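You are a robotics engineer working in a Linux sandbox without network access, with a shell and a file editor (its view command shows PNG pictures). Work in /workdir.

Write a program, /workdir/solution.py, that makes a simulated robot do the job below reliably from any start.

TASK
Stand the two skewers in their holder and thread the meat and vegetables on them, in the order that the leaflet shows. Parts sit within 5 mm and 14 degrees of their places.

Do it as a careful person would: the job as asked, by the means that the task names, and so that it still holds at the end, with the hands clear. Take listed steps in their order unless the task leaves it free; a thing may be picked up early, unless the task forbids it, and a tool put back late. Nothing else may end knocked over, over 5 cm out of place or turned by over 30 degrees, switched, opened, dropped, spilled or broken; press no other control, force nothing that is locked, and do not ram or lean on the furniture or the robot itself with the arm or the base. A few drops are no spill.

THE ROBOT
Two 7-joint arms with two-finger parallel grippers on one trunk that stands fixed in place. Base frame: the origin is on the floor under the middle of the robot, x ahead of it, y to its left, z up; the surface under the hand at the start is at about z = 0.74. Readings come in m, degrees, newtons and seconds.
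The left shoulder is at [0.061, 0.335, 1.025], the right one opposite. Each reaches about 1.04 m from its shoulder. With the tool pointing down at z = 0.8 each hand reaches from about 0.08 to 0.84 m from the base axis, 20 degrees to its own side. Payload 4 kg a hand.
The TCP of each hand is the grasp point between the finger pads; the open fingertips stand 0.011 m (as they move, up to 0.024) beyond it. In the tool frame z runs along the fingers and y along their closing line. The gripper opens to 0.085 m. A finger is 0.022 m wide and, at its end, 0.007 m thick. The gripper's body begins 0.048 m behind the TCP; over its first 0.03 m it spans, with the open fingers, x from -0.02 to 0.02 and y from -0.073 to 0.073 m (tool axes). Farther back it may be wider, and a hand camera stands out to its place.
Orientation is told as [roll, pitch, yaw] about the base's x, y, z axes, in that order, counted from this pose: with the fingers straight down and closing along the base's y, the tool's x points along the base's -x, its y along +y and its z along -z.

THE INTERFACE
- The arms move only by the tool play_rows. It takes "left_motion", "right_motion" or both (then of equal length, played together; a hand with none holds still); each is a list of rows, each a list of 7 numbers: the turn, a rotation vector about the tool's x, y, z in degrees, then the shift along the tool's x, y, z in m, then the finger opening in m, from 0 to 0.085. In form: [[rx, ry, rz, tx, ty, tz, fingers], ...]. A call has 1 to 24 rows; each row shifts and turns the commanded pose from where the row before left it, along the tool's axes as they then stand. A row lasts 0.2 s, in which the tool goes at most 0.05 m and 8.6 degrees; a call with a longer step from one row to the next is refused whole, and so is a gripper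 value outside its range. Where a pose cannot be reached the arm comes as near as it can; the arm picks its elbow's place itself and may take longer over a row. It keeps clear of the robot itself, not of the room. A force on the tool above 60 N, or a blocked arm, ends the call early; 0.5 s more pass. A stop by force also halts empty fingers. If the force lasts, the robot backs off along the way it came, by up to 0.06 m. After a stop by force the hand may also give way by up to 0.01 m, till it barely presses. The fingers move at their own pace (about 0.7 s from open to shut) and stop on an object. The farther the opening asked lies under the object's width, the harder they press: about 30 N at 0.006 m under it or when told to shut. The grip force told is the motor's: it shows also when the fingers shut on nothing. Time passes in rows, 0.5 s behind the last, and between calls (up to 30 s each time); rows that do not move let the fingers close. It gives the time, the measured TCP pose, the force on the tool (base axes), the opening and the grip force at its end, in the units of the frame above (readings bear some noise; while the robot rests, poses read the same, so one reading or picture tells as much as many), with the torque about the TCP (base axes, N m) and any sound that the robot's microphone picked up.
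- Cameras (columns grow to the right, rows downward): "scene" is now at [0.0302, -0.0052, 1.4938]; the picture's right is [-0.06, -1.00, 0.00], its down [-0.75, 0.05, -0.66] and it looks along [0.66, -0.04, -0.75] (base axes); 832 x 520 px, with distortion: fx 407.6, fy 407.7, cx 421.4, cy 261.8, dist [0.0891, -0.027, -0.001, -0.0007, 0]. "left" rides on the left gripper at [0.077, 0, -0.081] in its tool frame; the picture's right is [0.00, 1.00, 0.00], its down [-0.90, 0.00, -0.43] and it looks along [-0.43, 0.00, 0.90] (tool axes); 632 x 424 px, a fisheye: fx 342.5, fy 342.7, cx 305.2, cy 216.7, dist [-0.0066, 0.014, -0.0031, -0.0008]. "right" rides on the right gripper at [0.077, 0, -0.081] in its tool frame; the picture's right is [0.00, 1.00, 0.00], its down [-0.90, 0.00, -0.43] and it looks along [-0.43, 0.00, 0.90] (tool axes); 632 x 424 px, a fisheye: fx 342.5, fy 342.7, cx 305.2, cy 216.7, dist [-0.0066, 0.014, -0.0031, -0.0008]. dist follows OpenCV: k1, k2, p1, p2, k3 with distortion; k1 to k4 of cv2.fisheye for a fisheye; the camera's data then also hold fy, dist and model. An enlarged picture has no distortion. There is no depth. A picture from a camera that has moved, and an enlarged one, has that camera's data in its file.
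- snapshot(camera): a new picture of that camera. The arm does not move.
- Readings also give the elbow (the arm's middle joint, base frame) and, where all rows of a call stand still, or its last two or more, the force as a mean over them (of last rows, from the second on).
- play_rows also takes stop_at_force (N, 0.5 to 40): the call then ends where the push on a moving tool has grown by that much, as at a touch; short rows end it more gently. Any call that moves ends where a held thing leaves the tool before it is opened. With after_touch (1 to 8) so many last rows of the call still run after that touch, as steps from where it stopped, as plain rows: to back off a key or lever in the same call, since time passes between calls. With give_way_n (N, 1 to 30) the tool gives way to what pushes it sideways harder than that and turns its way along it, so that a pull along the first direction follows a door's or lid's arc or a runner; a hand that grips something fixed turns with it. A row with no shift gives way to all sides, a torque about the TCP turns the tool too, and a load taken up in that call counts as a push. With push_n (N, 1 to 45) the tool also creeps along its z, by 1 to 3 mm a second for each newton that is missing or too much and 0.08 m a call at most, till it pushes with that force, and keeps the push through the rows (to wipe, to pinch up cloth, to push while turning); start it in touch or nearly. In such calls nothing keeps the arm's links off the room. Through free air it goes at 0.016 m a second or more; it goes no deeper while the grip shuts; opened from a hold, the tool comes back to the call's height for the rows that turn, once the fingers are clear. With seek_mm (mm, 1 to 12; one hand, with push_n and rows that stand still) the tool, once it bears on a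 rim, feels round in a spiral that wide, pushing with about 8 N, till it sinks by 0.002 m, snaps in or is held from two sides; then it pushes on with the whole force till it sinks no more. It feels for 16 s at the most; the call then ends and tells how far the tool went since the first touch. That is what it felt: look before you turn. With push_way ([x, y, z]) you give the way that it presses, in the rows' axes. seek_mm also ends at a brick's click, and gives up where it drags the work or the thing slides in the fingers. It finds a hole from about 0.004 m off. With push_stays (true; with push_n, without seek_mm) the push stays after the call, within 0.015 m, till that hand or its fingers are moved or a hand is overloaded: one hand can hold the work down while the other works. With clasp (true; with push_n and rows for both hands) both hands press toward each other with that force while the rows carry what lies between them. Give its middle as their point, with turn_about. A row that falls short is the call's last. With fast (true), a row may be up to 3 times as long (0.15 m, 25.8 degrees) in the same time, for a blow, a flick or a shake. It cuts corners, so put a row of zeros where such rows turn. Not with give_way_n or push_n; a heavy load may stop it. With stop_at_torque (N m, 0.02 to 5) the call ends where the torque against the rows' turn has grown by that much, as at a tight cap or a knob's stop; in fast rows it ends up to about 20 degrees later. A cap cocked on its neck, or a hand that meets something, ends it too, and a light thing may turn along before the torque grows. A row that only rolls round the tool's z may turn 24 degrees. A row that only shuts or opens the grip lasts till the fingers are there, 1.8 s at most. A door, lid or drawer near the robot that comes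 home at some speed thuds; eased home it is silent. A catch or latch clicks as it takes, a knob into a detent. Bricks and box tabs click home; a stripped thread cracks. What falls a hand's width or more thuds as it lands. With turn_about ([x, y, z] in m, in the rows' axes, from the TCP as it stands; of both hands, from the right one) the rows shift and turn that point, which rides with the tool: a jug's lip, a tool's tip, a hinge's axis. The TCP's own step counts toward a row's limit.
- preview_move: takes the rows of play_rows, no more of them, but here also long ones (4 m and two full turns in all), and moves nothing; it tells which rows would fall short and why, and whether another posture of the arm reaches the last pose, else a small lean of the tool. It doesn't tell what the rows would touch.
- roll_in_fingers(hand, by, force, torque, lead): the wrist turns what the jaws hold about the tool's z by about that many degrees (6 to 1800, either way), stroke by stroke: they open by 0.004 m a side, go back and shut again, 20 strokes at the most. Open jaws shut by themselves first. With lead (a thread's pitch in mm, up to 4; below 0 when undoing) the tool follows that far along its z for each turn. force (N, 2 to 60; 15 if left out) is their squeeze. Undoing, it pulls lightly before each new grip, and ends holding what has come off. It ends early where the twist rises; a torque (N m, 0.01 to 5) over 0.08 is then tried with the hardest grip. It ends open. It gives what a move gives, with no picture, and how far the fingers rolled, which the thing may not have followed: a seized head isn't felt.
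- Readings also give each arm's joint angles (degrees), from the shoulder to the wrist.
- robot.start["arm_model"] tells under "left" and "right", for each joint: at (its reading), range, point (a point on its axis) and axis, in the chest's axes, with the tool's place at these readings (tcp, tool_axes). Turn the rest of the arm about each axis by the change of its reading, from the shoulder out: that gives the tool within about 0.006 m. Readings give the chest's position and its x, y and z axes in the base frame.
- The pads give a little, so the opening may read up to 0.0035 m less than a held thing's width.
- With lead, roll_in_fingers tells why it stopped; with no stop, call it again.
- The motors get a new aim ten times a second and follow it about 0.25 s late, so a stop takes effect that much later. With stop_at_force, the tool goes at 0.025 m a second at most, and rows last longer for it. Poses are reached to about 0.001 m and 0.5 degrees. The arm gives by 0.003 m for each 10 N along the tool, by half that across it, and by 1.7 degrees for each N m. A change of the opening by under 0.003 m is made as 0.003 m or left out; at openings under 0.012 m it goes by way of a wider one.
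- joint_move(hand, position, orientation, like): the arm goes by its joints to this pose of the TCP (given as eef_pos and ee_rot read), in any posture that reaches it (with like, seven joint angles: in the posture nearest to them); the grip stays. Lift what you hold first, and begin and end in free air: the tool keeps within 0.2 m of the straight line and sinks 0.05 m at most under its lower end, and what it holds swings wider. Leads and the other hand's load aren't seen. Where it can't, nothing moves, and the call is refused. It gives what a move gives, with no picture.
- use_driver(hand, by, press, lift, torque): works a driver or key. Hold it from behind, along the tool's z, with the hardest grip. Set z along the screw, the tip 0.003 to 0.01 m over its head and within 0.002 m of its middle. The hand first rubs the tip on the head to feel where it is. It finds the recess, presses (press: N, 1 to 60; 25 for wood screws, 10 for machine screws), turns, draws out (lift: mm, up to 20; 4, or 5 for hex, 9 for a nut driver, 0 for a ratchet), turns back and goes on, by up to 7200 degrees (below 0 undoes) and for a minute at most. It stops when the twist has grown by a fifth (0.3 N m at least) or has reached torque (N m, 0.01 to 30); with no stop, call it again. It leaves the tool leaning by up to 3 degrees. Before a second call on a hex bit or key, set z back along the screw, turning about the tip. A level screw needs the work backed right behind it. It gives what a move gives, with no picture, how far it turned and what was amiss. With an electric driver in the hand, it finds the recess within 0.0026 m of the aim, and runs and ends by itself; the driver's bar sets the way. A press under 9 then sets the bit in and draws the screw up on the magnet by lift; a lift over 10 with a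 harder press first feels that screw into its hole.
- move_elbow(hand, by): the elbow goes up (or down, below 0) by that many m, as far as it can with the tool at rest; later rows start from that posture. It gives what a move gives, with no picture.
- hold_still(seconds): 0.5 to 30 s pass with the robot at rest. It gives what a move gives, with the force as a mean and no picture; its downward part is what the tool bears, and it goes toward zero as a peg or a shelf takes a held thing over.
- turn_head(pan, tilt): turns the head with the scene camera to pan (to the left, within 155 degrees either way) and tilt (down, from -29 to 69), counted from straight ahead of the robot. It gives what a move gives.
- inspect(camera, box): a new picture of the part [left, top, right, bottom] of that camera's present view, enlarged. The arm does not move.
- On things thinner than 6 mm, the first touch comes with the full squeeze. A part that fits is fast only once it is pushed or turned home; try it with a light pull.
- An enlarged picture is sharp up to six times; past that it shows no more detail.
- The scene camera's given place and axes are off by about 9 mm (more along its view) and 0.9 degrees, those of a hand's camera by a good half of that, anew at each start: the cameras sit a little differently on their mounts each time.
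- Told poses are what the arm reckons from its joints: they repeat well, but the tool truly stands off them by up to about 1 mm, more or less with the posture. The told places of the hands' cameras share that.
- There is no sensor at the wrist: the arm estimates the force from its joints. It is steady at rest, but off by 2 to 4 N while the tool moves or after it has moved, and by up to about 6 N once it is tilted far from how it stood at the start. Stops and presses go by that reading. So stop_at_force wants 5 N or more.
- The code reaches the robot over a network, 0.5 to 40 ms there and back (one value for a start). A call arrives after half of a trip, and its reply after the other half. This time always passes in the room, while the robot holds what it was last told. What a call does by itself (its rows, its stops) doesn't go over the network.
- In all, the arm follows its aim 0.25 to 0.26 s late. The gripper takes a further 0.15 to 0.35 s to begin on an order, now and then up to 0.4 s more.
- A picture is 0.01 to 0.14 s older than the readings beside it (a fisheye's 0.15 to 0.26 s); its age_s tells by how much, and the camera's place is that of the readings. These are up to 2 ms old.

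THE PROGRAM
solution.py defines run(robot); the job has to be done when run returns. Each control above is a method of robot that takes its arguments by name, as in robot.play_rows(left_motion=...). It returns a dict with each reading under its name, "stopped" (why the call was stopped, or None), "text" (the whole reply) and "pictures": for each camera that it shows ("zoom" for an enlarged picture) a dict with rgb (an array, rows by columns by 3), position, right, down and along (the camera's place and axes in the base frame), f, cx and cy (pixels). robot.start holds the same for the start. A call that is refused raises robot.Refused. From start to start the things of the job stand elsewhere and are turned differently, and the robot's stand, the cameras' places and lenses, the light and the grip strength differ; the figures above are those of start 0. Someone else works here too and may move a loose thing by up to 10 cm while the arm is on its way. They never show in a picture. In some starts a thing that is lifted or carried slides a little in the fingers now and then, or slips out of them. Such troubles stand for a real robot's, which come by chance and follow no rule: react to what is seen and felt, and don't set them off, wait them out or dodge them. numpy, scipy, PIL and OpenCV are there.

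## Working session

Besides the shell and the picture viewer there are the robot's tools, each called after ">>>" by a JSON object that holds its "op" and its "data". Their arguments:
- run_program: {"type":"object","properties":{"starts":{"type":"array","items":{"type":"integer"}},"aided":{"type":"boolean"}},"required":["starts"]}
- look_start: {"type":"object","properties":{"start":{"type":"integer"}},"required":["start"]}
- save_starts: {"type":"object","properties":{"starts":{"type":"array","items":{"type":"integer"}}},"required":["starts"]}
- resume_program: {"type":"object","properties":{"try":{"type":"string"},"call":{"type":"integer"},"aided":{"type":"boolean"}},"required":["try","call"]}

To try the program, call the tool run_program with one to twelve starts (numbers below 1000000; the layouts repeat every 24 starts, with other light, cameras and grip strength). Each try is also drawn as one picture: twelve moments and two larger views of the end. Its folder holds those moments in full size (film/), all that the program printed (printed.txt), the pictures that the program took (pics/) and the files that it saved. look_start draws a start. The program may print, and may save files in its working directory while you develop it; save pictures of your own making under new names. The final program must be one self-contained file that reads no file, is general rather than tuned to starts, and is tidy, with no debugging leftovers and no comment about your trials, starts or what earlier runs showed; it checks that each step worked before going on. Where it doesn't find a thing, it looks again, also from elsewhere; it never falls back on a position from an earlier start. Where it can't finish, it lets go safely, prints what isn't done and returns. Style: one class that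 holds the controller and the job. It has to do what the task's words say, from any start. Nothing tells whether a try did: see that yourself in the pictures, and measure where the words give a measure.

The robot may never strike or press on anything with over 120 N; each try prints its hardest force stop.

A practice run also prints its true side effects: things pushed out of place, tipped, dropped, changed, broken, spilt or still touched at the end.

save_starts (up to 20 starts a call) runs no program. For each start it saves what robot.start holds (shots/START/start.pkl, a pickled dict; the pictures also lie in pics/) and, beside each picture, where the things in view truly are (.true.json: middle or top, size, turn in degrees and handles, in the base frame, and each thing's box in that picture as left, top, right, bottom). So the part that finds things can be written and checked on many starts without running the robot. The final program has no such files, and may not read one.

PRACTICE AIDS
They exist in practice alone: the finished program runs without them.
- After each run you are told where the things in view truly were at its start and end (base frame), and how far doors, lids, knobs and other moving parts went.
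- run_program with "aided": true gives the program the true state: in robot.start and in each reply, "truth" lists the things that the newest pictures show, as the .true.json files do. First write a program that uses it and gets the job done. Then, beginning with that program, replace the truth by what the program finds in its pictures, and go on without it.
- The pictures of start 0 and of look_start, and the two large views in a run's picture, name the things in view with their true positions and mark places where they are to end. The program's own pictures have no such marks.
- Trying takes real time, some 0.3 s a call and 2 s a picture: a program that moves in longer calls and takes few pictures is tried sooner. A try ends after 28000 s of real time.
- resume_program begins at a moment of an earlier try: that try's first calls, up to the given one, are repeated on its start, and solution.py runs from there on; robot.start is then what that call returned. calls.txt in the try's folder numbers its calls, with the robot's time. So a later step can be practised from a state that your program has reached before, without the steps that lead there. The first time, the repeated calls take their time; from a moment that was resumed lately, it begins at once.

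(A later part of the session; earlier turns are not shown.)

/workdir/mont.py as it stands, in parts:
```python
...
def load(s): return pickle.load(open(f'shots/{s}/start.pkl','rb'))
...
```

View /workdir/v/m0.png

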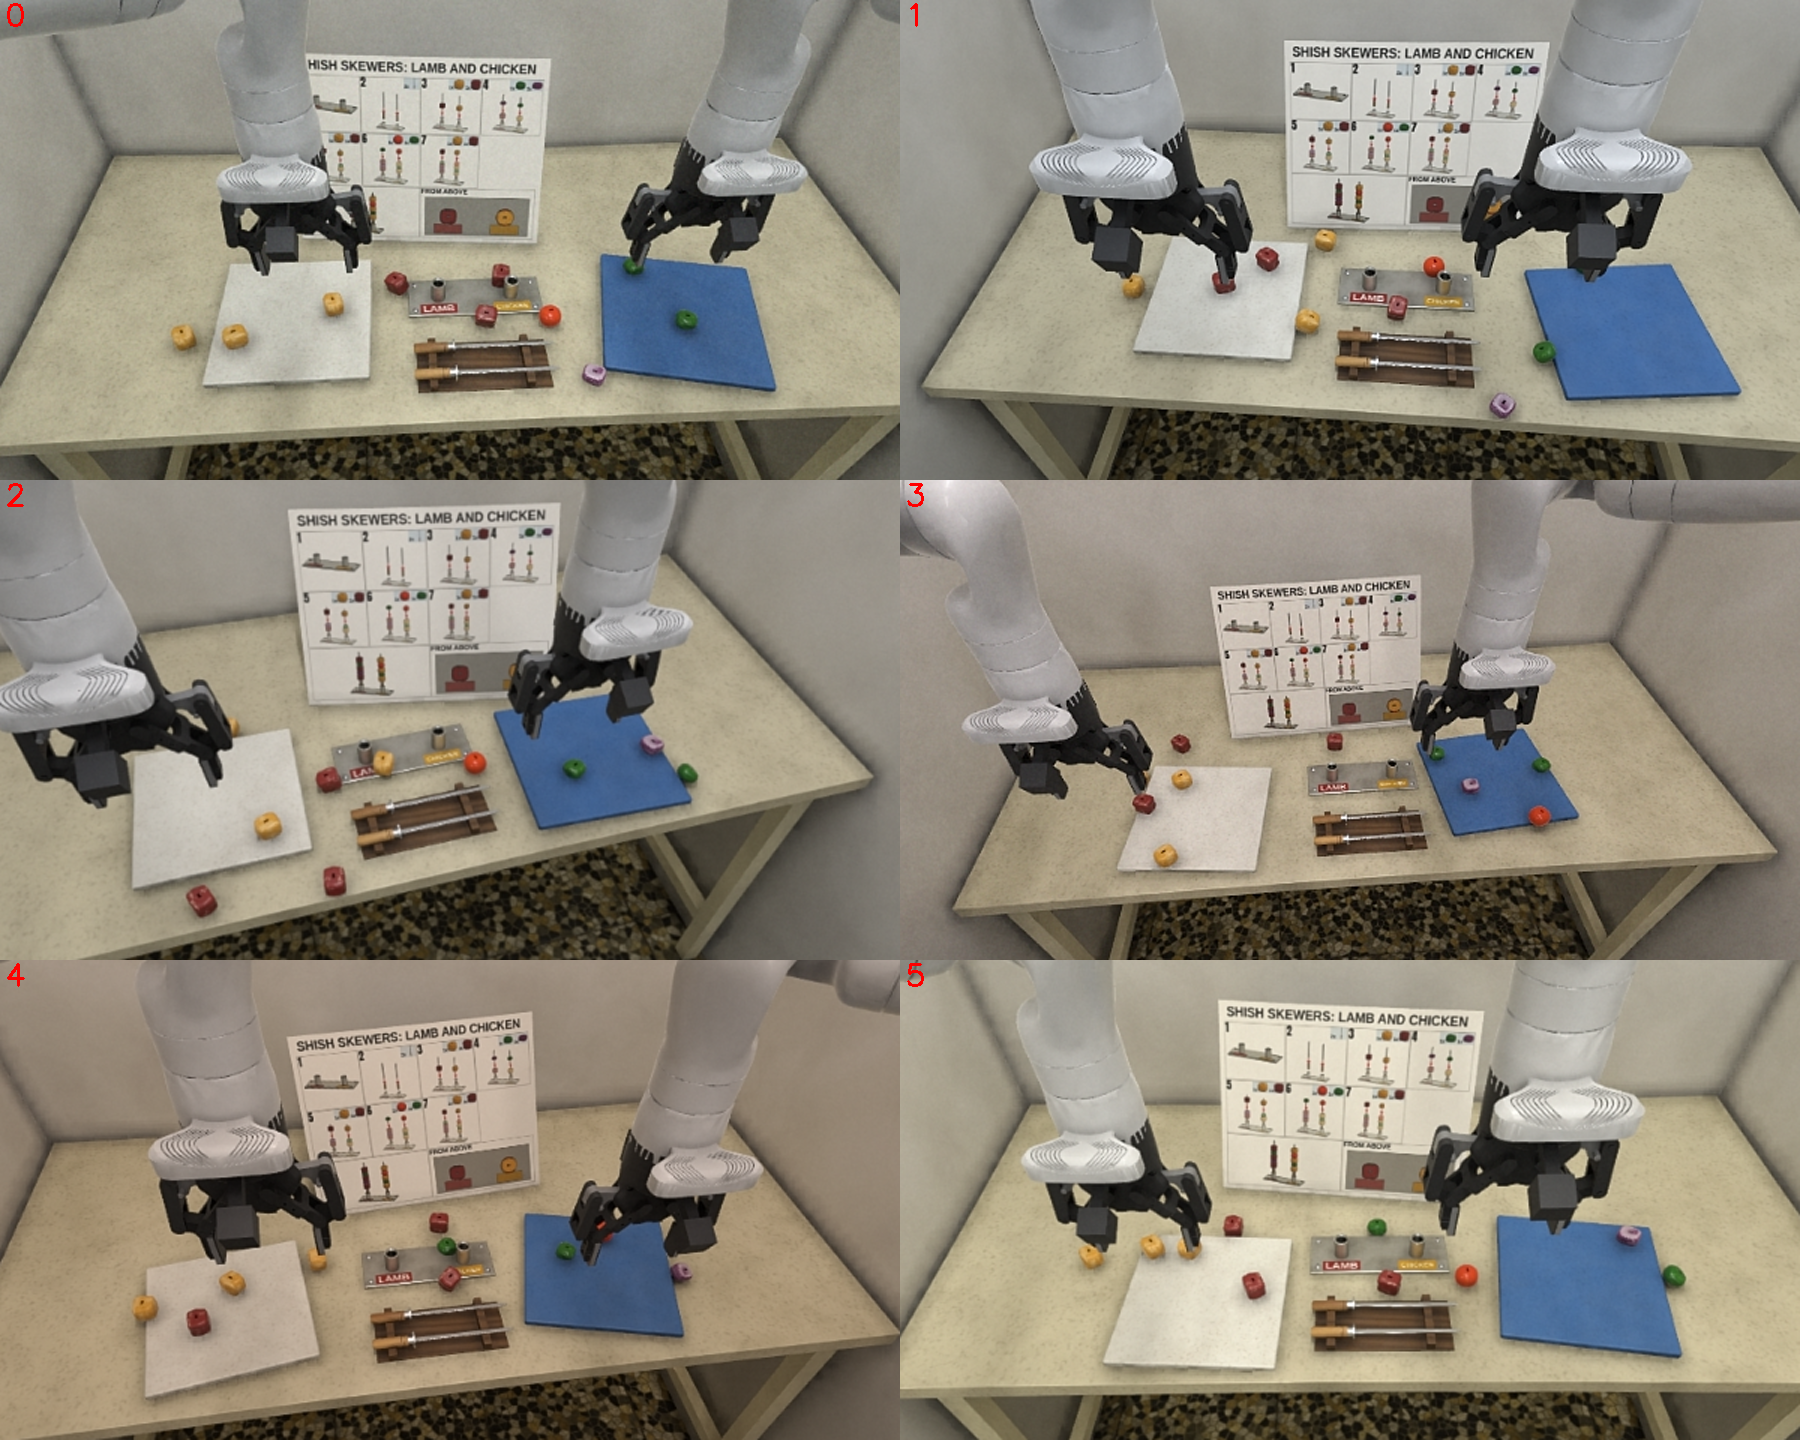

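View /workdir/v/m1.png

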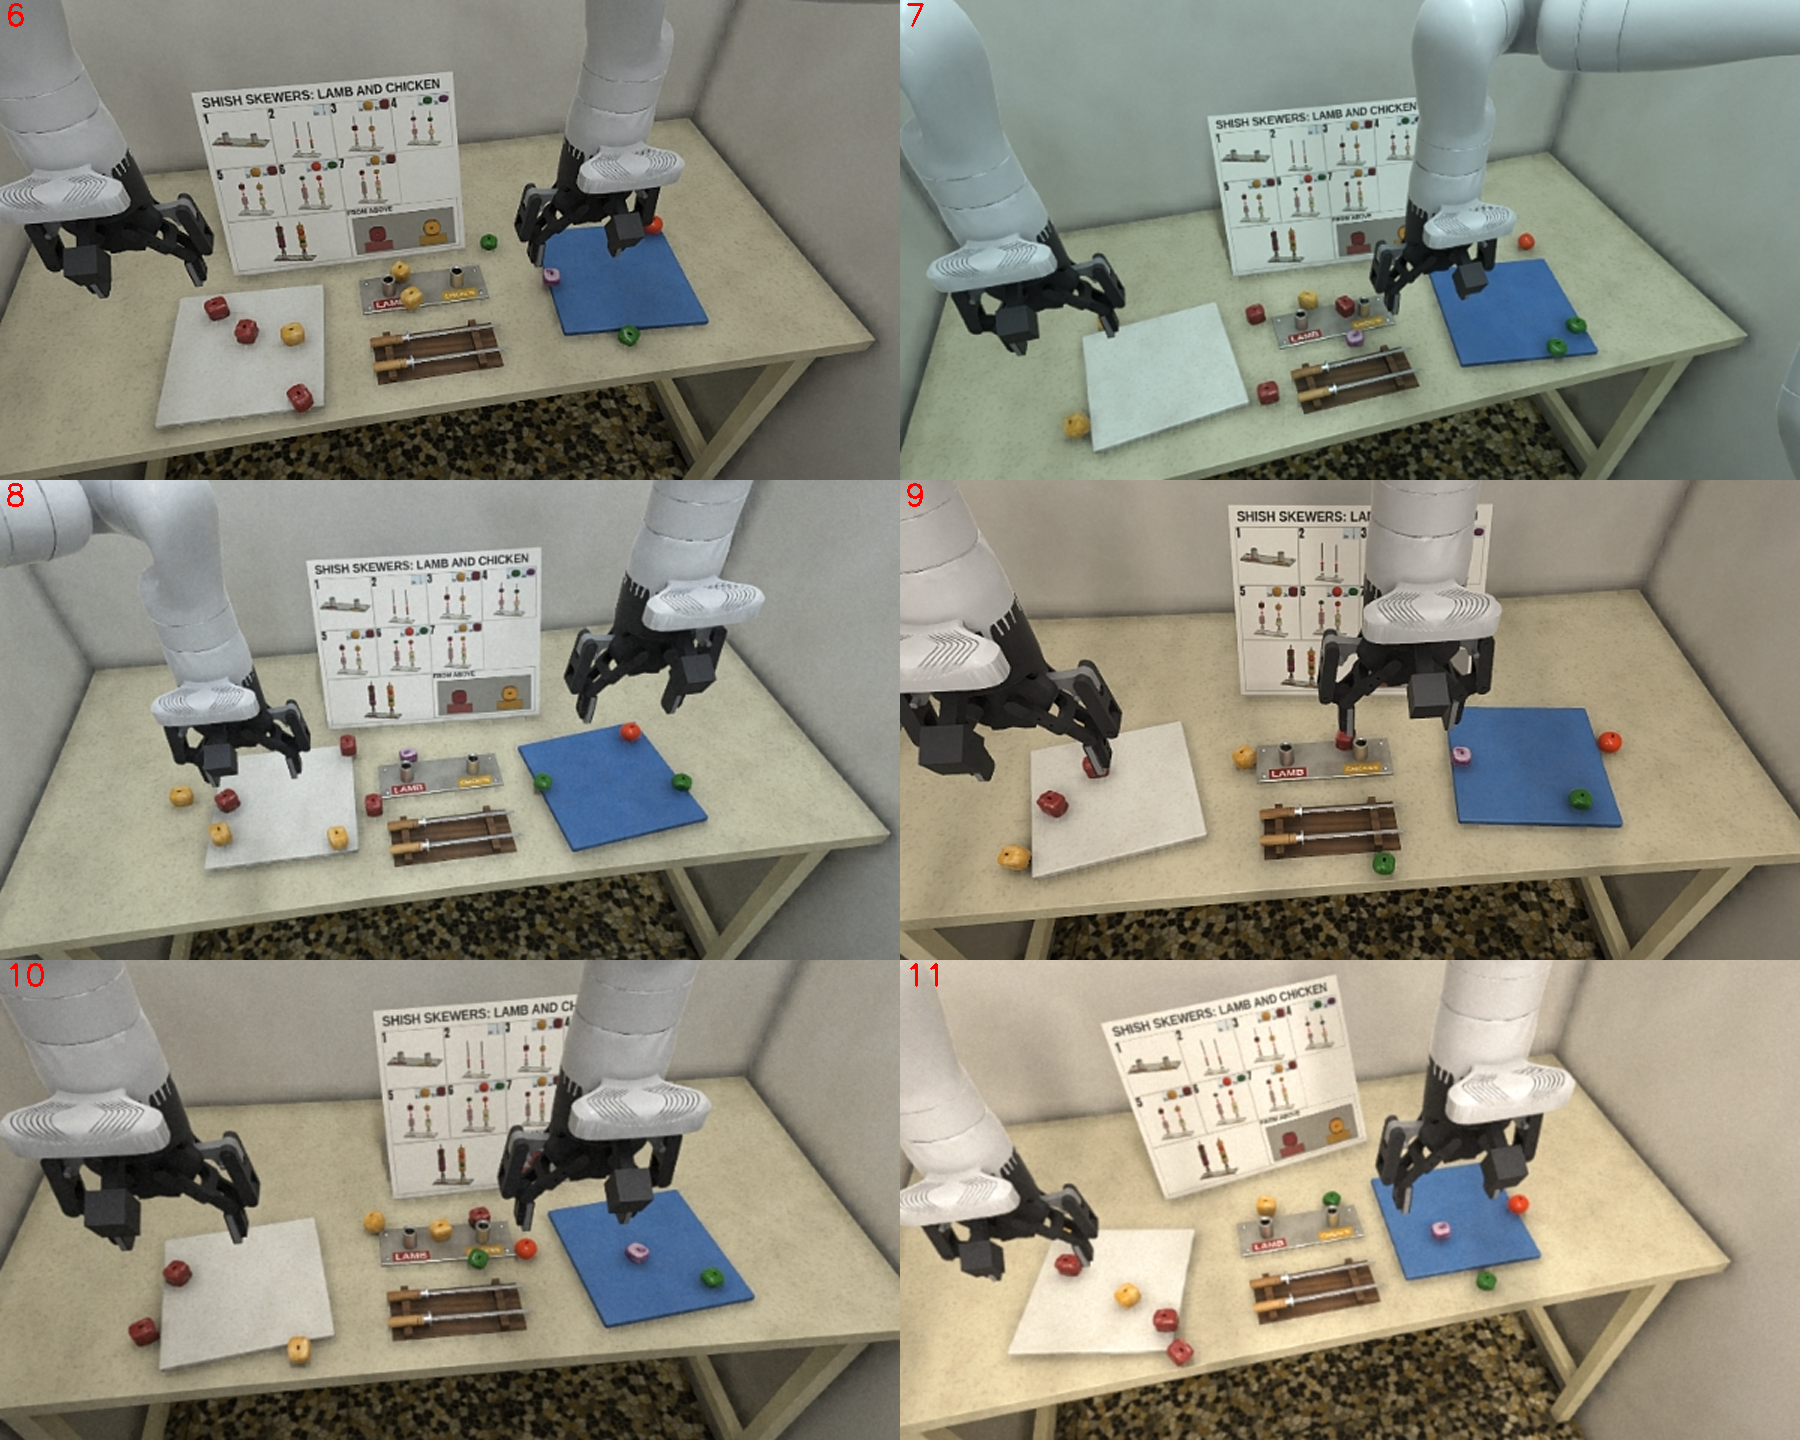

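View /workdir/v/m2.png

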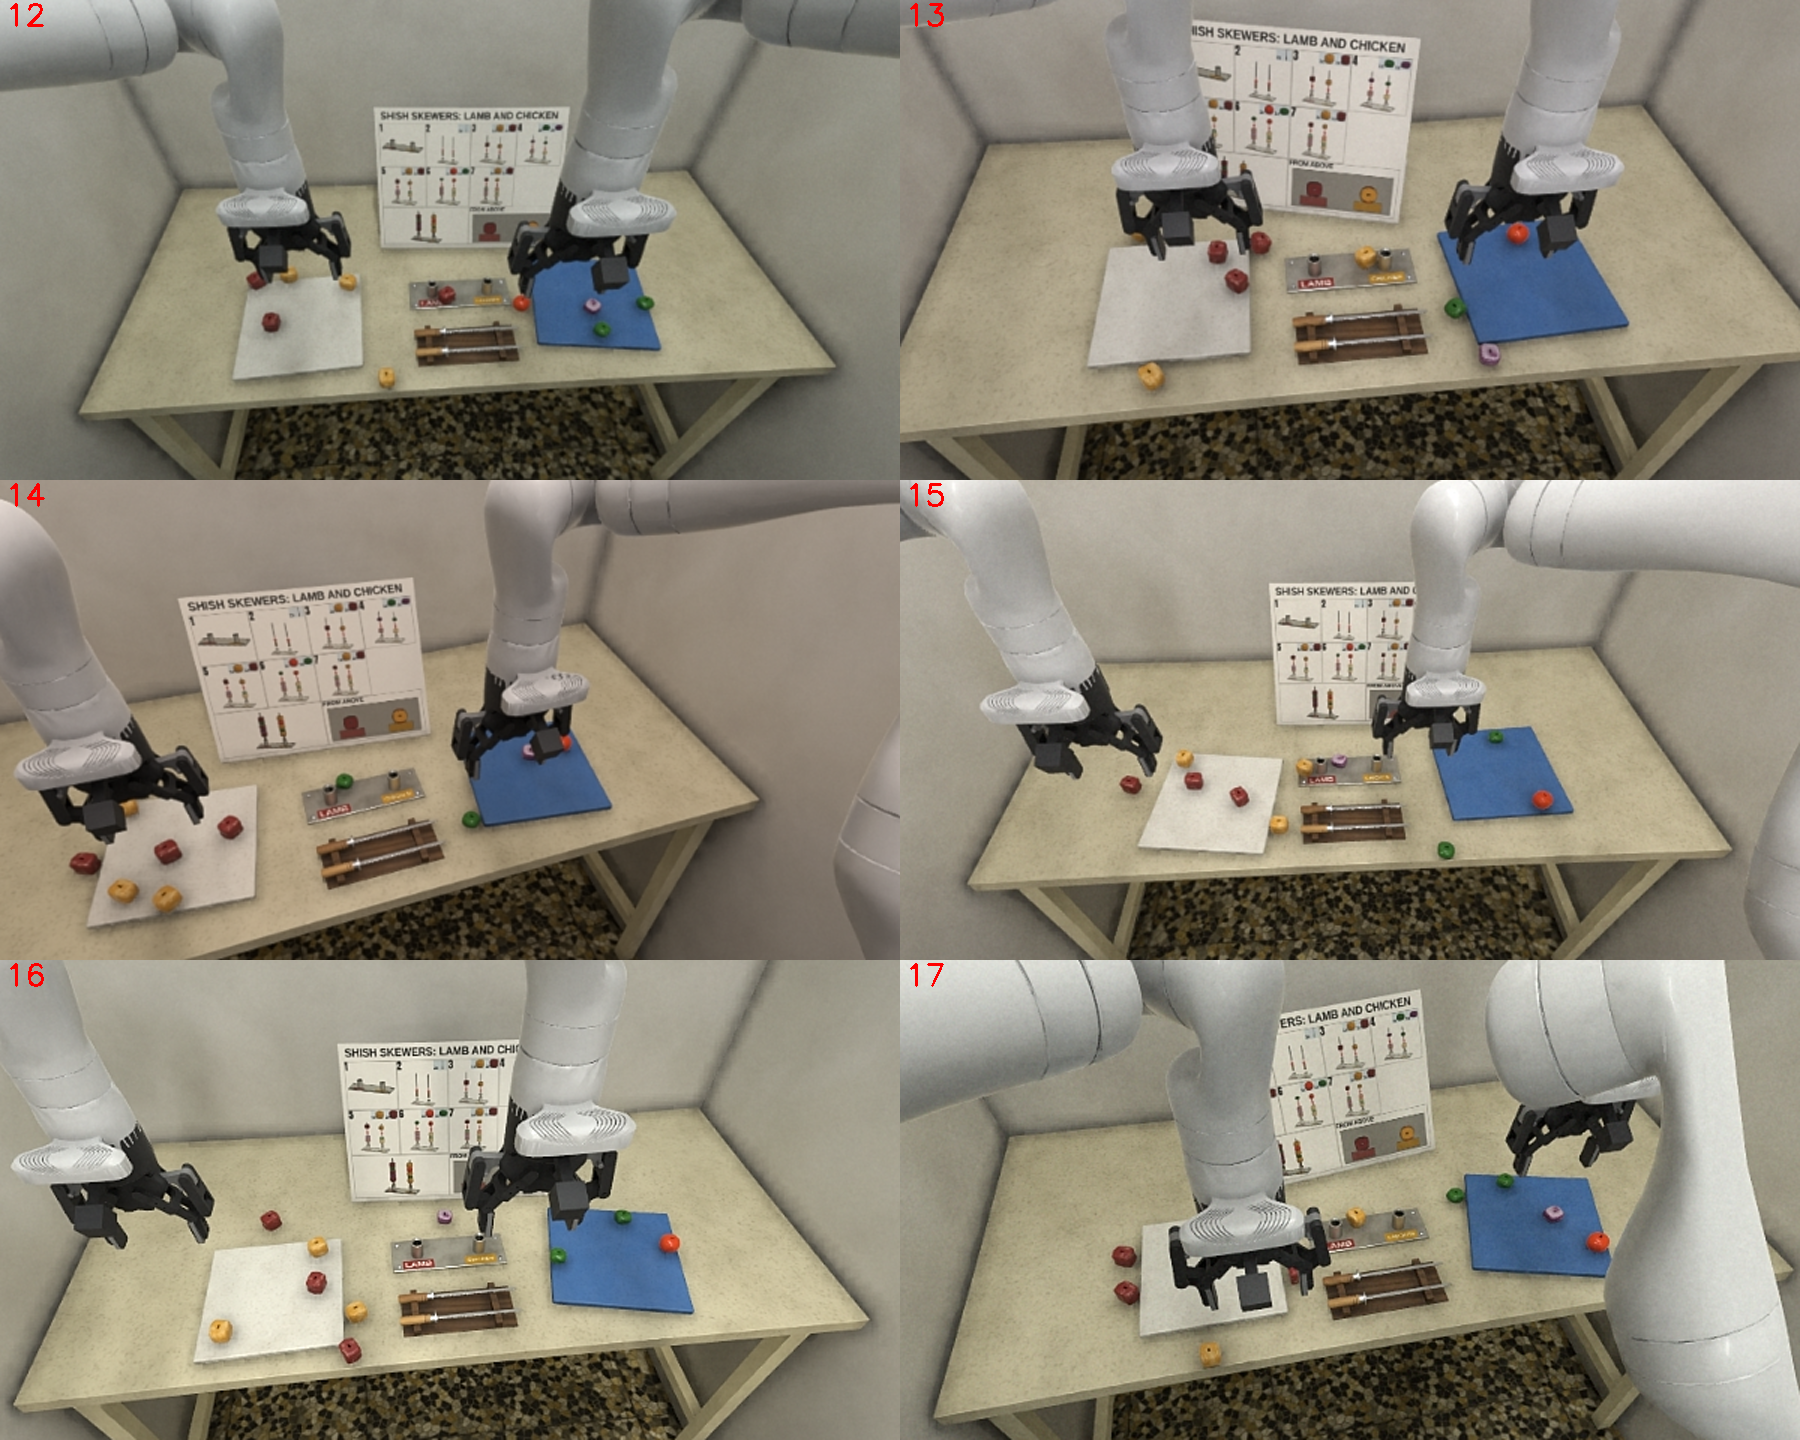

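View /workdir/v/m3.png

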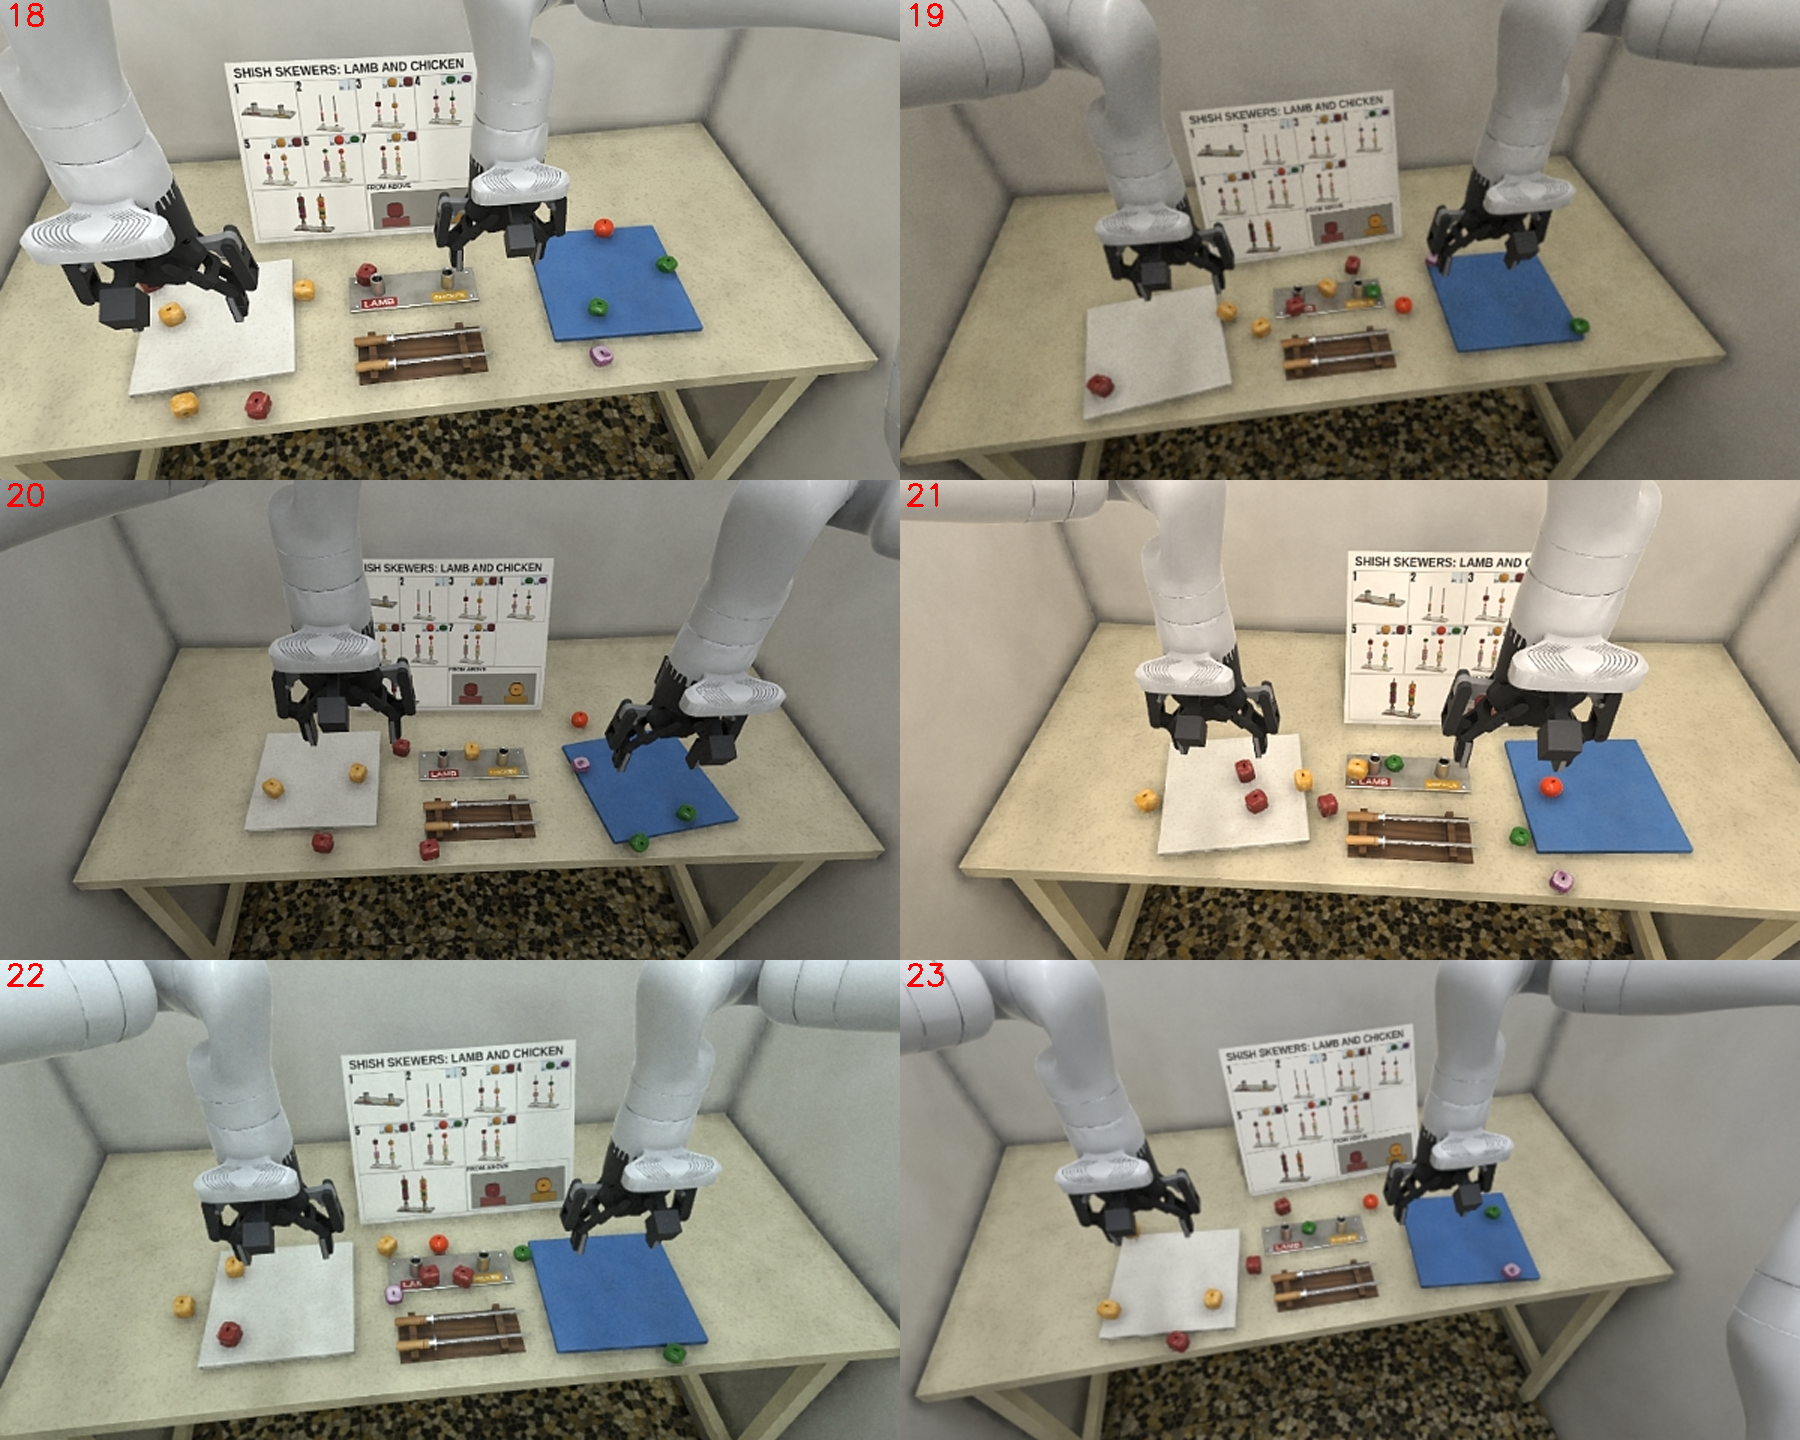

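```bash
cd /workdir; cat > tr.py <<'E'
import json,glob,pickle,numpy as np
def things(s):
    out=[]
    for c in ['scene','left','right']:
        for t in json.load(open(f'shots/{s}/pics/000_{c}.true.json'))['things']:
            if not any(t['name']==u['name'] and np.allclose(t['centre'],u['centre'],atol=2e-3) for u in out): out.append(t)
    return out
if __name__=='__main__':
  for s in range(24):
    T=things(s)
    d=pickle.load(open(f'shots/{s}/start.pkl','rb'))
    sk=[t for t in T if 'skewer' in t['name']]
    P=[t for t in T if 'skewer' not in t['name'] and 'board' not in t['name']]
    print(s,len(P),[ (t['centre'],t['yaw']) for t in sk][:1], 'tilts',[t['tilt'] for t in P if t['tilt']>0], 'x',min(t['centre'][0] for t in P),max(t['centre'][0] for t in P),'y',min(t['centre'][1] for t in P),max(t['centre'][1] for t in P), 'z',d['chest position'][2], set(tuple(t['size']) for t in P) if s<3 else '')
E
python3 tr.py
```

```text
0 10 [([0.556, -0.103, 0.759], 180.0)] tilts [14, 12] x 0.549 0.759 y -0.422 0.351 z 1.0248 {(0.038, 0.031, 0.027), (0.033, 0.031, 0.018), (0.035, 0.035, 0.029), (0.03, 0.032, 0.02), (0.035, 0.03, 0.028)}
1 10 [([0.556, -0.053, 0.759], 180.0)] tilts [14, 42, 33] x 0.504 0.815 y -0.341 0.392 z 1.0247 {(0.038, 0.031, 0.027), (0.033, 0.031, 0.018), (0.035, 0.035, 0.029), (0.03, 0.032, 0.02), (0.035, 0.03, 0.028)}
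2 10 [([0.556, -0.153, 0.759], 180.0)] tilts [14, 40, 180] x 0.503 0.835 y -0.562 0.167 z 1.0249 {(0.038, 0.031, 0.027), (0.033, 0.031, 0.018), (0.035, 0.035, 0.029), (0.03, 0.032, 0.02), (0.035, 0.03, 0.028)}
3 10 [([0.556, -0.103, 0.759], 180.0)] tilts [] x 0.542 0.838 y -0.458 0.344 z 1.0248 
4 10 [([0.556, -0.103, 0.759], 180.0)] tilts [16, 27, 97] x 0.628 0.807 y -0.51 0.337 z 1.0249 
5 10 [([0.556, -0.053, 0.759], 180.0)] tilts [31, 14] x 0.637 0.774 y -0.49 0.406 z 1.0248 
6 10 [([0.556, -0.103, 0.759], 180.0)] tilts [21] x 0.516 0.81 y -0.544 0.244 z 1.025 
7 10 [([0.556, -0.203, 0.759], 180.0)] tilts [14, 21, 134, 32] x 0.535 0.824 y -0.645 0.24 z 1.0247 
8 10 [([0.556, -0.103, 0.759], 180.0)] tilts [11] x 0.589 0.801 y -0.505 0.349 z 1.0248 
9 10 [([0.556, -0.053, 0.759], 180.0)] tilts [10, 24] x 0.508 0.788 y -0.516 0.391 z 1.0249 
10 10 [([0.556, -0.103, 0.759], 180.0)] tilts [21, 27, 21] x 0.523 0.768 y -0.494 0.348 z 1.0249 
11 10 [([0.556, -0.103, 0.759], 180.0)] tilts [28] x 0.502 0.783 y -0.491 0.285 z 1.0248 
12 10 [([0.556, -0.103, 0.759], 180.0)] tilts [] x 0.507 0.78 y -0.483 0.336 z 1.0247 
13 10 [([0.556, -0.103, 0.759], 180.0)] tilts [22, 21] x 0.519 0.843 y -0.482 0.259 z 1.0248 
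14 10 [([0.556, -0.103, 0.759], 180.0)] tilts [] x 0.58 0.801 y -0.505 0.358 z 1.0249 
15 10 [([0.556, -0.053, 0.759], 180.0)] tilts [] x 0.501 0.787 y -0.426 0.405 z 1.0246 
16 10 [([0.556, -0.103, 0.759], 180.0)] tilts [] x 0.51 0.837 y -0.516 0.298 z 1.0248 
17 10 [([0.556, -0.203, 0.759], 180.0)] tilts [92, 96, 180] x 0.501 0.78 y -0.585 0.237 z 1.0249 
18 10 [([0.556, -0.053, 0.759], 180.0)] tilts [96] x 0.51 0.805 y -0.491 0.387 z 1.0249 
19 10 [([0.556, -0.103, 0.759], 180.0)] tilts [32] x 0.554 0.796 y -0.55 0.304 z 1.0248 
20 10 [([0.556, -0.103, 0.759], 180.0)] tilts [44, 180] x 0.508 0.829 y -0.473 0.286 z 1.025 
21 10 [([0.556, -0.103, 0.759], 180.0)] tilts [92] x 0.506 0.731 y -0.338 0.34 z 1.0248 
22 10 [([0.556, -0.103, 0.759], 180.0)] tilts [19] x 0.502 0.786 y -0.425 0.348 z 1.025 
23 10 [([0.556, -0.103, 0.759], 180.0)] tilts [89] x 0.498 0.806 y -0.493 0.298 z 1.0248 
```

```bash
cd /workdir; python3 - <<'E'
from tr import *
for s in range(24):
    T=things(s)
    sk=[t for t in T if 'skewer' in t['name']]
    y0=sk[0]['centre'][1]
    for t in T:
        if 'skewer' not in t['name'] and t['tilt']>25: print(s,t['name'],t['centre'],round(t['centre'][1]-y0,3),t['yaw'],t['tilt'],t['foot_top_z'])
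print(set(t['name'] for s in range(24) for t in things(s)))
print(set(k for s in range(24) for t in things(s) for k in t))
for s in range(24):
    print(s,[(t['centre'],t['yaw'],t['tilt']) for t in things(s) if 'skewer' in t['name']])
E
cat > solution.py <<'E'
import numpy as np, pickle, cv2
from scipy.spatial.transform import Rotation as Rot
R0=np.diag([-1.,1,-1])
def pose(r,h): return np.array(r[h+'_eef_pos']), Rot.from_euler('xyz',r[h+'_ee_rot'],degrees=True).as_matrix()@R0
def rows(p,R,p1,R1,g):
    rv=Rot.from_matrix(R.T@R1).as_rotvec()
    n=int(max(np.linalg.norm(p1-p)/0.045,np.degrees(np.linalg.norm(rv))/8,0))+1
    out=[]
    for i in range(n):
        Ri=R@Rot.from_rotvec(rv*i/n).as_matrix()
        out.append(list(np.degrees(rv/n))+list(Ri.T@(p1-p)/n)+[g])
    return out
def run(robot):
    r=robot.start
    def go(h,p1,R1,g=0.085):
        nonlocal r
        p,R=pose(r,h)
        r=robot.play_rows(**{h+'_motion':rows(p,R,np.array(p1),R1,g)})
        print(r['text']); print(r.keys(), r['pictures'].keys())
    go('left',[0.5,0.4,1.02],R0)
    go('right',[0.5,-0.5,1.02],R0)
    s=robot.snapshot(camera='scene')
    print(s['text'])
    for box in ([310,80,500,215],[320,95,410,155],[410,95,500,155],[320,135,410,215],[400,135,500,215],[390,225,510,315]):
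        s=robot.inspect(camera='scene',box=box)
        print({k:(v if k!='rgb' else v.shape) for k,v in s['pictures']['zoom'].items()})
    print(s['text'])
    go('left',[0.62,-0.05,0.92],R0)
    for box in ([200,50,420,200],[100,50,520,330]):
        s=robot.inspect(camera='left',box=box)
        print({k:(v if k!='rgb' else v.shape) for k,v in s['pictures']['zoom'].items()})
    go('left',[0.72,-0.1,0.88],R0)
    s=robot.inspect(camera='left',box=[100,50,520,330])
    print(s.get('truth'))
E
```

```text
1 pepper chunk [0.598, -0.254, 0.755] -0.201 -84.0 42 [0.736, 0.773]
1 chicken cube [0.628, 0.103, 0.758] 0.156 91.0 33 [0.735, 0.781]
2 pepper chunk [0.554, -0.562, 0.755] -0.409 -133.0 40 [0.733, 0.777]
2 small tomato [0.659, -0.253, 0.754] -0.1 -167.0 180 [0.74, 0.769]
4 onion chunk [0.636, -0.51, 0.754] -0.407 106.0 27 [0.736, 0.772]
4 chicken cube [0.746, 0.083, 0.755] 0.186 11.0 97 [0.738, 0.772]
5 pepper chunk [0.659, -0.49, 0.754] -0.437 -115.0 31 [0.736, 0.772]
7 small tomato [0.814, -0.645, 0.756] -0.442 -42.0 134 [0.729, 0.783]
7 chicken cube [0.824, 0.197, 0.758] 0.4 -8.0 32 [0.735, 0.78]
10 pepper chunk [0.671, -0.146, 0.753] -0.043 -27.0 27 [0.734, 0.772]
11 lamb cube [0.502, 0.121, 0.759] 0.224 -143.0 28 [0.737, 0.78]
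17 lamb cube [0.634, -0.055, 0.757] 0.148 -138.0 92 [0.739, 0.776]
17 chicken cube [0.676, -0.059, 0.755] 0.144 10.0 96 [0.737, 0.772]
17 chicken cube [0.501, 0.1, 0.753] 0.303 3.0 180 [0.74, 0.767]
18 chicken cube [0.524, 0.299, 0.755] 0.352 103.0 96 [0.737, 0.772]
19 chicken cube [0.698, 0.101, 0.759] 0.204 53.0 32 [0.735, 0.784]
20 pepper chunk [0.508, -0.374, 0.755] -0.271 -131.0 44 [0.733, 0.777]
20 small tomato [0.829, -0.341, 0.754] -0.238 167.0 180 [0.74, 0.769]
21 lamb cube [0.626, 0.037, 0.757] 0.14 -120.0 92 [0.739, 0.776]
23 lamb cube [0.649, 0.034, 0.755] 0.137 172.0 89 [0.738, 0.771]
{'chicken cube', 'onion chunk', 'lamb cube', 'small tomato', 'pepper chunk', 'white prep board', 'beech-handled skewer', 'blue prep board'}
{'size', 'tilt', 'name', 'box', 'foot_top_z', 'centre', 'yaw'}
0 [([0.556, -0.103, 0.759], 180.0, 90), ([0.604, -0.103, 0.759], -180.0, 90)]
1 [([0.556, -0.053, 0.759], 180.0, 90), ([0.604, -0.053, 0.759], -180.0, 90)]
2 [([0.556, -0.153, 0.759], 180.0, 90), ([0.604, -0.153, 0.759], -180.0, 90)]
3 [([0.556, -0.103, 0.759], 180.0, 90), ([0.604, -0.103, 0.759], -180.0, 90)]
4 [([0.556, -0.103, 0.759], 180.0, 90), ([0.604, -0.103, 0.759], -180.0, 90)]
5 [([0.556, -0.053, 0.759], 180.0, 90), ([0.604, -0.053, 0.759], -180.0, 90)]
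6 [([0.556, -0.103, 0.759], 180.0, 90), ([0.604, -0.103, 0.759], -180.0, 90)]
7 [([0.556, -0.203, 0.759], 180.0, 90), ([0.604, -0.203, 0.759], -180.0, 90)]
8 [([0.556, -0.103, 0.759], 180.0, 90), ([0.604, -0.103, 0.759], -180.0, 90)]
9 [([0.556, -0.053, 0.759], 180.0, 90), ([0.604, -0.053, 0.759], -180.0, 90)]
10 [([0.556, -0.103, 0.759], 180.0, 90), ([0.604, -0.103, 0.759], -180.0, 90)]
11 [([0.556, -0.103, 0.759], 180.0, 90), ([0.604, -0.103, 0.759], -180.0, 90)]
12 [([0.556, -0.103, 0.759], 180.0, 90), ([0.604, -0.103, 0.759], -180.0, 90)]
13 [([0.556, -0.103, 0.759], 180.0, 90), ([0.604, -0.103, 0.759], -180.0, 90)]
14 [([0.556, -0.103, 0.759], 180.0, 90), ([0.604, -0.103, 0.759], -180.0, 90)]
15 [([0.556, -0.053, 0.759], 180.0, 90), ([0.604, -0.053, 0.759], -180.0, 90)]
16 [([0.556, -0.103, 0.759], 180.0, 90), ([0.604, -0.103, 0.759], -180.0, 90)]
17 [([0.556, -0.203, 0.759], 180.0, 90), ([0.604, -0.203, 0.759], -180.0, 90)]
18 [([0.556, -0.053, 0.759], 180.0, 90), ([0.604, -0.053, 0.759], -180.0, 90)]
19 [([0.556, -0.103, 0.759], 180.0, 90), ([0.604, -0.103, 0.759], -180.0, 90)]
20 [([0.556, -0.103, 0.759], 180.0, 90), ([0.604, -0.103, 0.759], -180.0, 90)]
21 [([0.556, -0.103, 0.759], 180.0, 90), ([0.604, -0.103, 0.759], -180.0, 90)]
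22 [([0.556, -0.103, 0.759], 180.0, 90), ([0.604, -0.103, 0.759], -180.0, 90)]
23 [([0.556, -0.103, 0.759], 180.0, 90), ([0.604, -0.103, 0.759], -180.0, 90)]
```

>>> {"op": "run_program", "data": {"starts": [0], "aided": true}}

```text
start 0: the program ran to its end; ended at 10 s after 14 calls; force stops 0; side effects: none; picture: runs/003_start0/film.png
truly, at the start (base frame, m): beech-handled skewer middle [0.556, -0.103, 0.759], turned 180.0 degrees; beech-handled skewer middle [0.604, -0.103, 0.759], turned -180.0 degrees; lamb cube middle [0.664, -0.113, 0.757], turned 77.0 degrees; onion chunk middle [0.549, -0.261, 0.749], turned -118.0 degrees; lamb cube middle [0.745, 0.027, 0.756], turned -131.0 degrees; pepper chunk middle [0.637, -0.422, 0.762], turned 78.0 degrees; lamb cube middle [0.75, -0.147, 0.76], turned -10.0 degrees; chicken cube middle [0.648, 0.351, 0.754], turned -158.0 degrees; pepper chunk middle [0.759, -0.373, 0.762], turned 10.0 degrees; chicken cube middle [0.694, 0.128, 0.765], turned -167.0 degrees; small tomato middle [0.662, -0.215, 0.755], turned -83.0 degrees; chicken cube middle [0.635, 0.271, 0.765], turned 111.0 degrees; blue prep board middle [0.658, -0.422, 0.746], turned -102.0 degrees; white prep board middle [0.685, 0.19, 0.746], turned -90.0 degrees
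truly, at the end (base frame, m): beech-handled skewer middle [0.556, -0.103, 0.759], turned 180.0 degrees; beech-handled skewer middle [0.604, -0.103, 0.759], turned -180.0 degrees; lamb cube middle [0.664, -0.113, 0.757], turned 77.0 degrees; onion chunk middle [0.549, -0.261, 0.749], turned -118.0 degrees; lamb cube middle [0.745, 0.027, 0.756], turned -131.0 degrees; pepper chunk middle [0.637, -0.422, 0.762], turned 78.0 degrees; lamb cube middle [0.75, -0.147, 0.76], turned -10.0 degrees; chicken cube middle [0.648, 0.351, 0.754], turned -158.0 degrees; pepper chunk middle [0.759, -0.373, 0.762], turned 10.0 degrees; chicken cube middle [0.694, 0.128, 0.765], turned -167.0 degrees; small tomato middle [0.662, -0.215, 0.755], turned -83.0 degrees; chicken cube middle [0.635, 0.271, 0.765], turned 111.0 degrees; white prep board middle [0.685, 0.19, 0.746], turned -90.0 degrees; skewer leaflet middle [0.956, -0.023, 0.873], turned -95.0 degrees; blue prep board middle [0.658, -0.422, 0.746], turned -102.0 degrees
as far as the arm can', 'right_eef_pos', 'right_ee_rot', 'right_wrist_force', 'right_wrist_torque', 'right_grip_width', 'right_grip_force', 'right_joint angles', 'right_elbow', "left joints allow a turn about the tool's z of", 'chest position', 'chest axes', 'head pan, tilt', 'truth', 'pictures']) dict_keys([])
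[{'name': 'beech-handled skewer', 'centre': [0.556, -0.103, 0.759], 'size': [0.024, 0.024, 0.214], 'yaw': 180.0, 'tilt': 90, 'foot_top_z': [0.747, 0.771]}, {'name': 'beech-handled skewer', 'centre': [0.604, -0.103, 0.759], 'size': [0.024, 0.024, 0.214], 'yaw': -180.0, 'tilt': 90, 'foot_top_z': [0.747, 0.771]}, {'name': 'lamb cube', 'centre': [0.664, -0.113, 0.757], 'size': [0.035, 0.03, 0.028], 'yaw': 77.0, 'tilt': 14, 'foot_top_z': [0.739, 0.774]}, {'name': 'onion chunk', 'centre': [0.549, -0.261, 0.749], 'size': [0.033, 0.031, 0.018], 'yaw': -118.0, 'tilt': 0, 'foot_top_z': [0.74, 0.758]}, {'name': 'lamb cube', 'centre': [0.745, 0.027, 0.756], 'size': [0.035, 0.03, 0.028], 'yaw': -131.0, 'tilt': 12, 'foot_top_z': [0.738, 0.775]}, {'name': 'pepper chunk', 'centre': [0.637, -0.422, 0.762], 'size': [0.03, 0.032, 0.02], 'yaw': 78.0, 'tilt': 0, 'foot_top_z': [0.752, 0.772]}, {'name': 'lamb cube', 'centre': [0.75, -0.147, 0.76], 'size': [0.035, 0.03, 0.028], 'yaw': -10.0, 'tilt': 0, 'foot_top_z': [0.746, 0.774]}, {'name': 'chicken cube', 'centre': [0.648, 0.351, 0.754], 'size': [0.038, 0.031, 0.027], 'yaw': -158.0, 'tilt': 0, 'foot_top_z': [0.74, 0.767]}, {'name': 'pepper chunk', 'centre': [0.759, -0.373, 0.762], 'size': [0.03, 0.032, 0.02], 'yaw': 10.0, 'tilt': 0, 'foot_top_z': [0.752, 0.772]}, {'name': 'chicken cube', 'centre': [0.694, 0.128, 0.765], 'size': [0.038, 0.031, 0.027], 'yaw': -167.0, 'tilt': 0, 'foot_top_z': [0.752, 0.779]}, {'name': 'small tomato', 'centre': [0.662, -0.215, 0.755], 'size': [0.035, 0.035, 0.029], 'yaw': -83.0, 'tilt': 0, 'foot_top_z': [0.74, 0.769]}, {'name': 'chicken cube', 'centre': [0.635, 0.271, 0.765], 'size': [0.038, 0.031, 0.027], 'yaw': 111.0, 'tilt': 0, 'foot_top_z': [0.752, 0.779]}, {'name': 'white prep board', 'centre': [0.685, 0.19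, 0.746], 'size': [0.24, 0.25, 0.012], 'yaw': -90.0, 'tilt': 0, 'foot_top_z': [0.74, 0.752]}, {'name': 'skewer leaflet', 'centre': [0.956, -0.023, 0.873], 'size': [0.42, 0.193, 0.265], 'yaw': -95.0, 'tilt': 0, 'foot_top_z': [0.74, 1.005]}, {'name': 'blue prep board', 'centre': [0.658, -0.422, 0.746], 'size': [0.24, 0.25, 0.012], 'yaw': -102.0, 'tilt': 0, 'foot_top_z': [0.74, 0.752]}]
```

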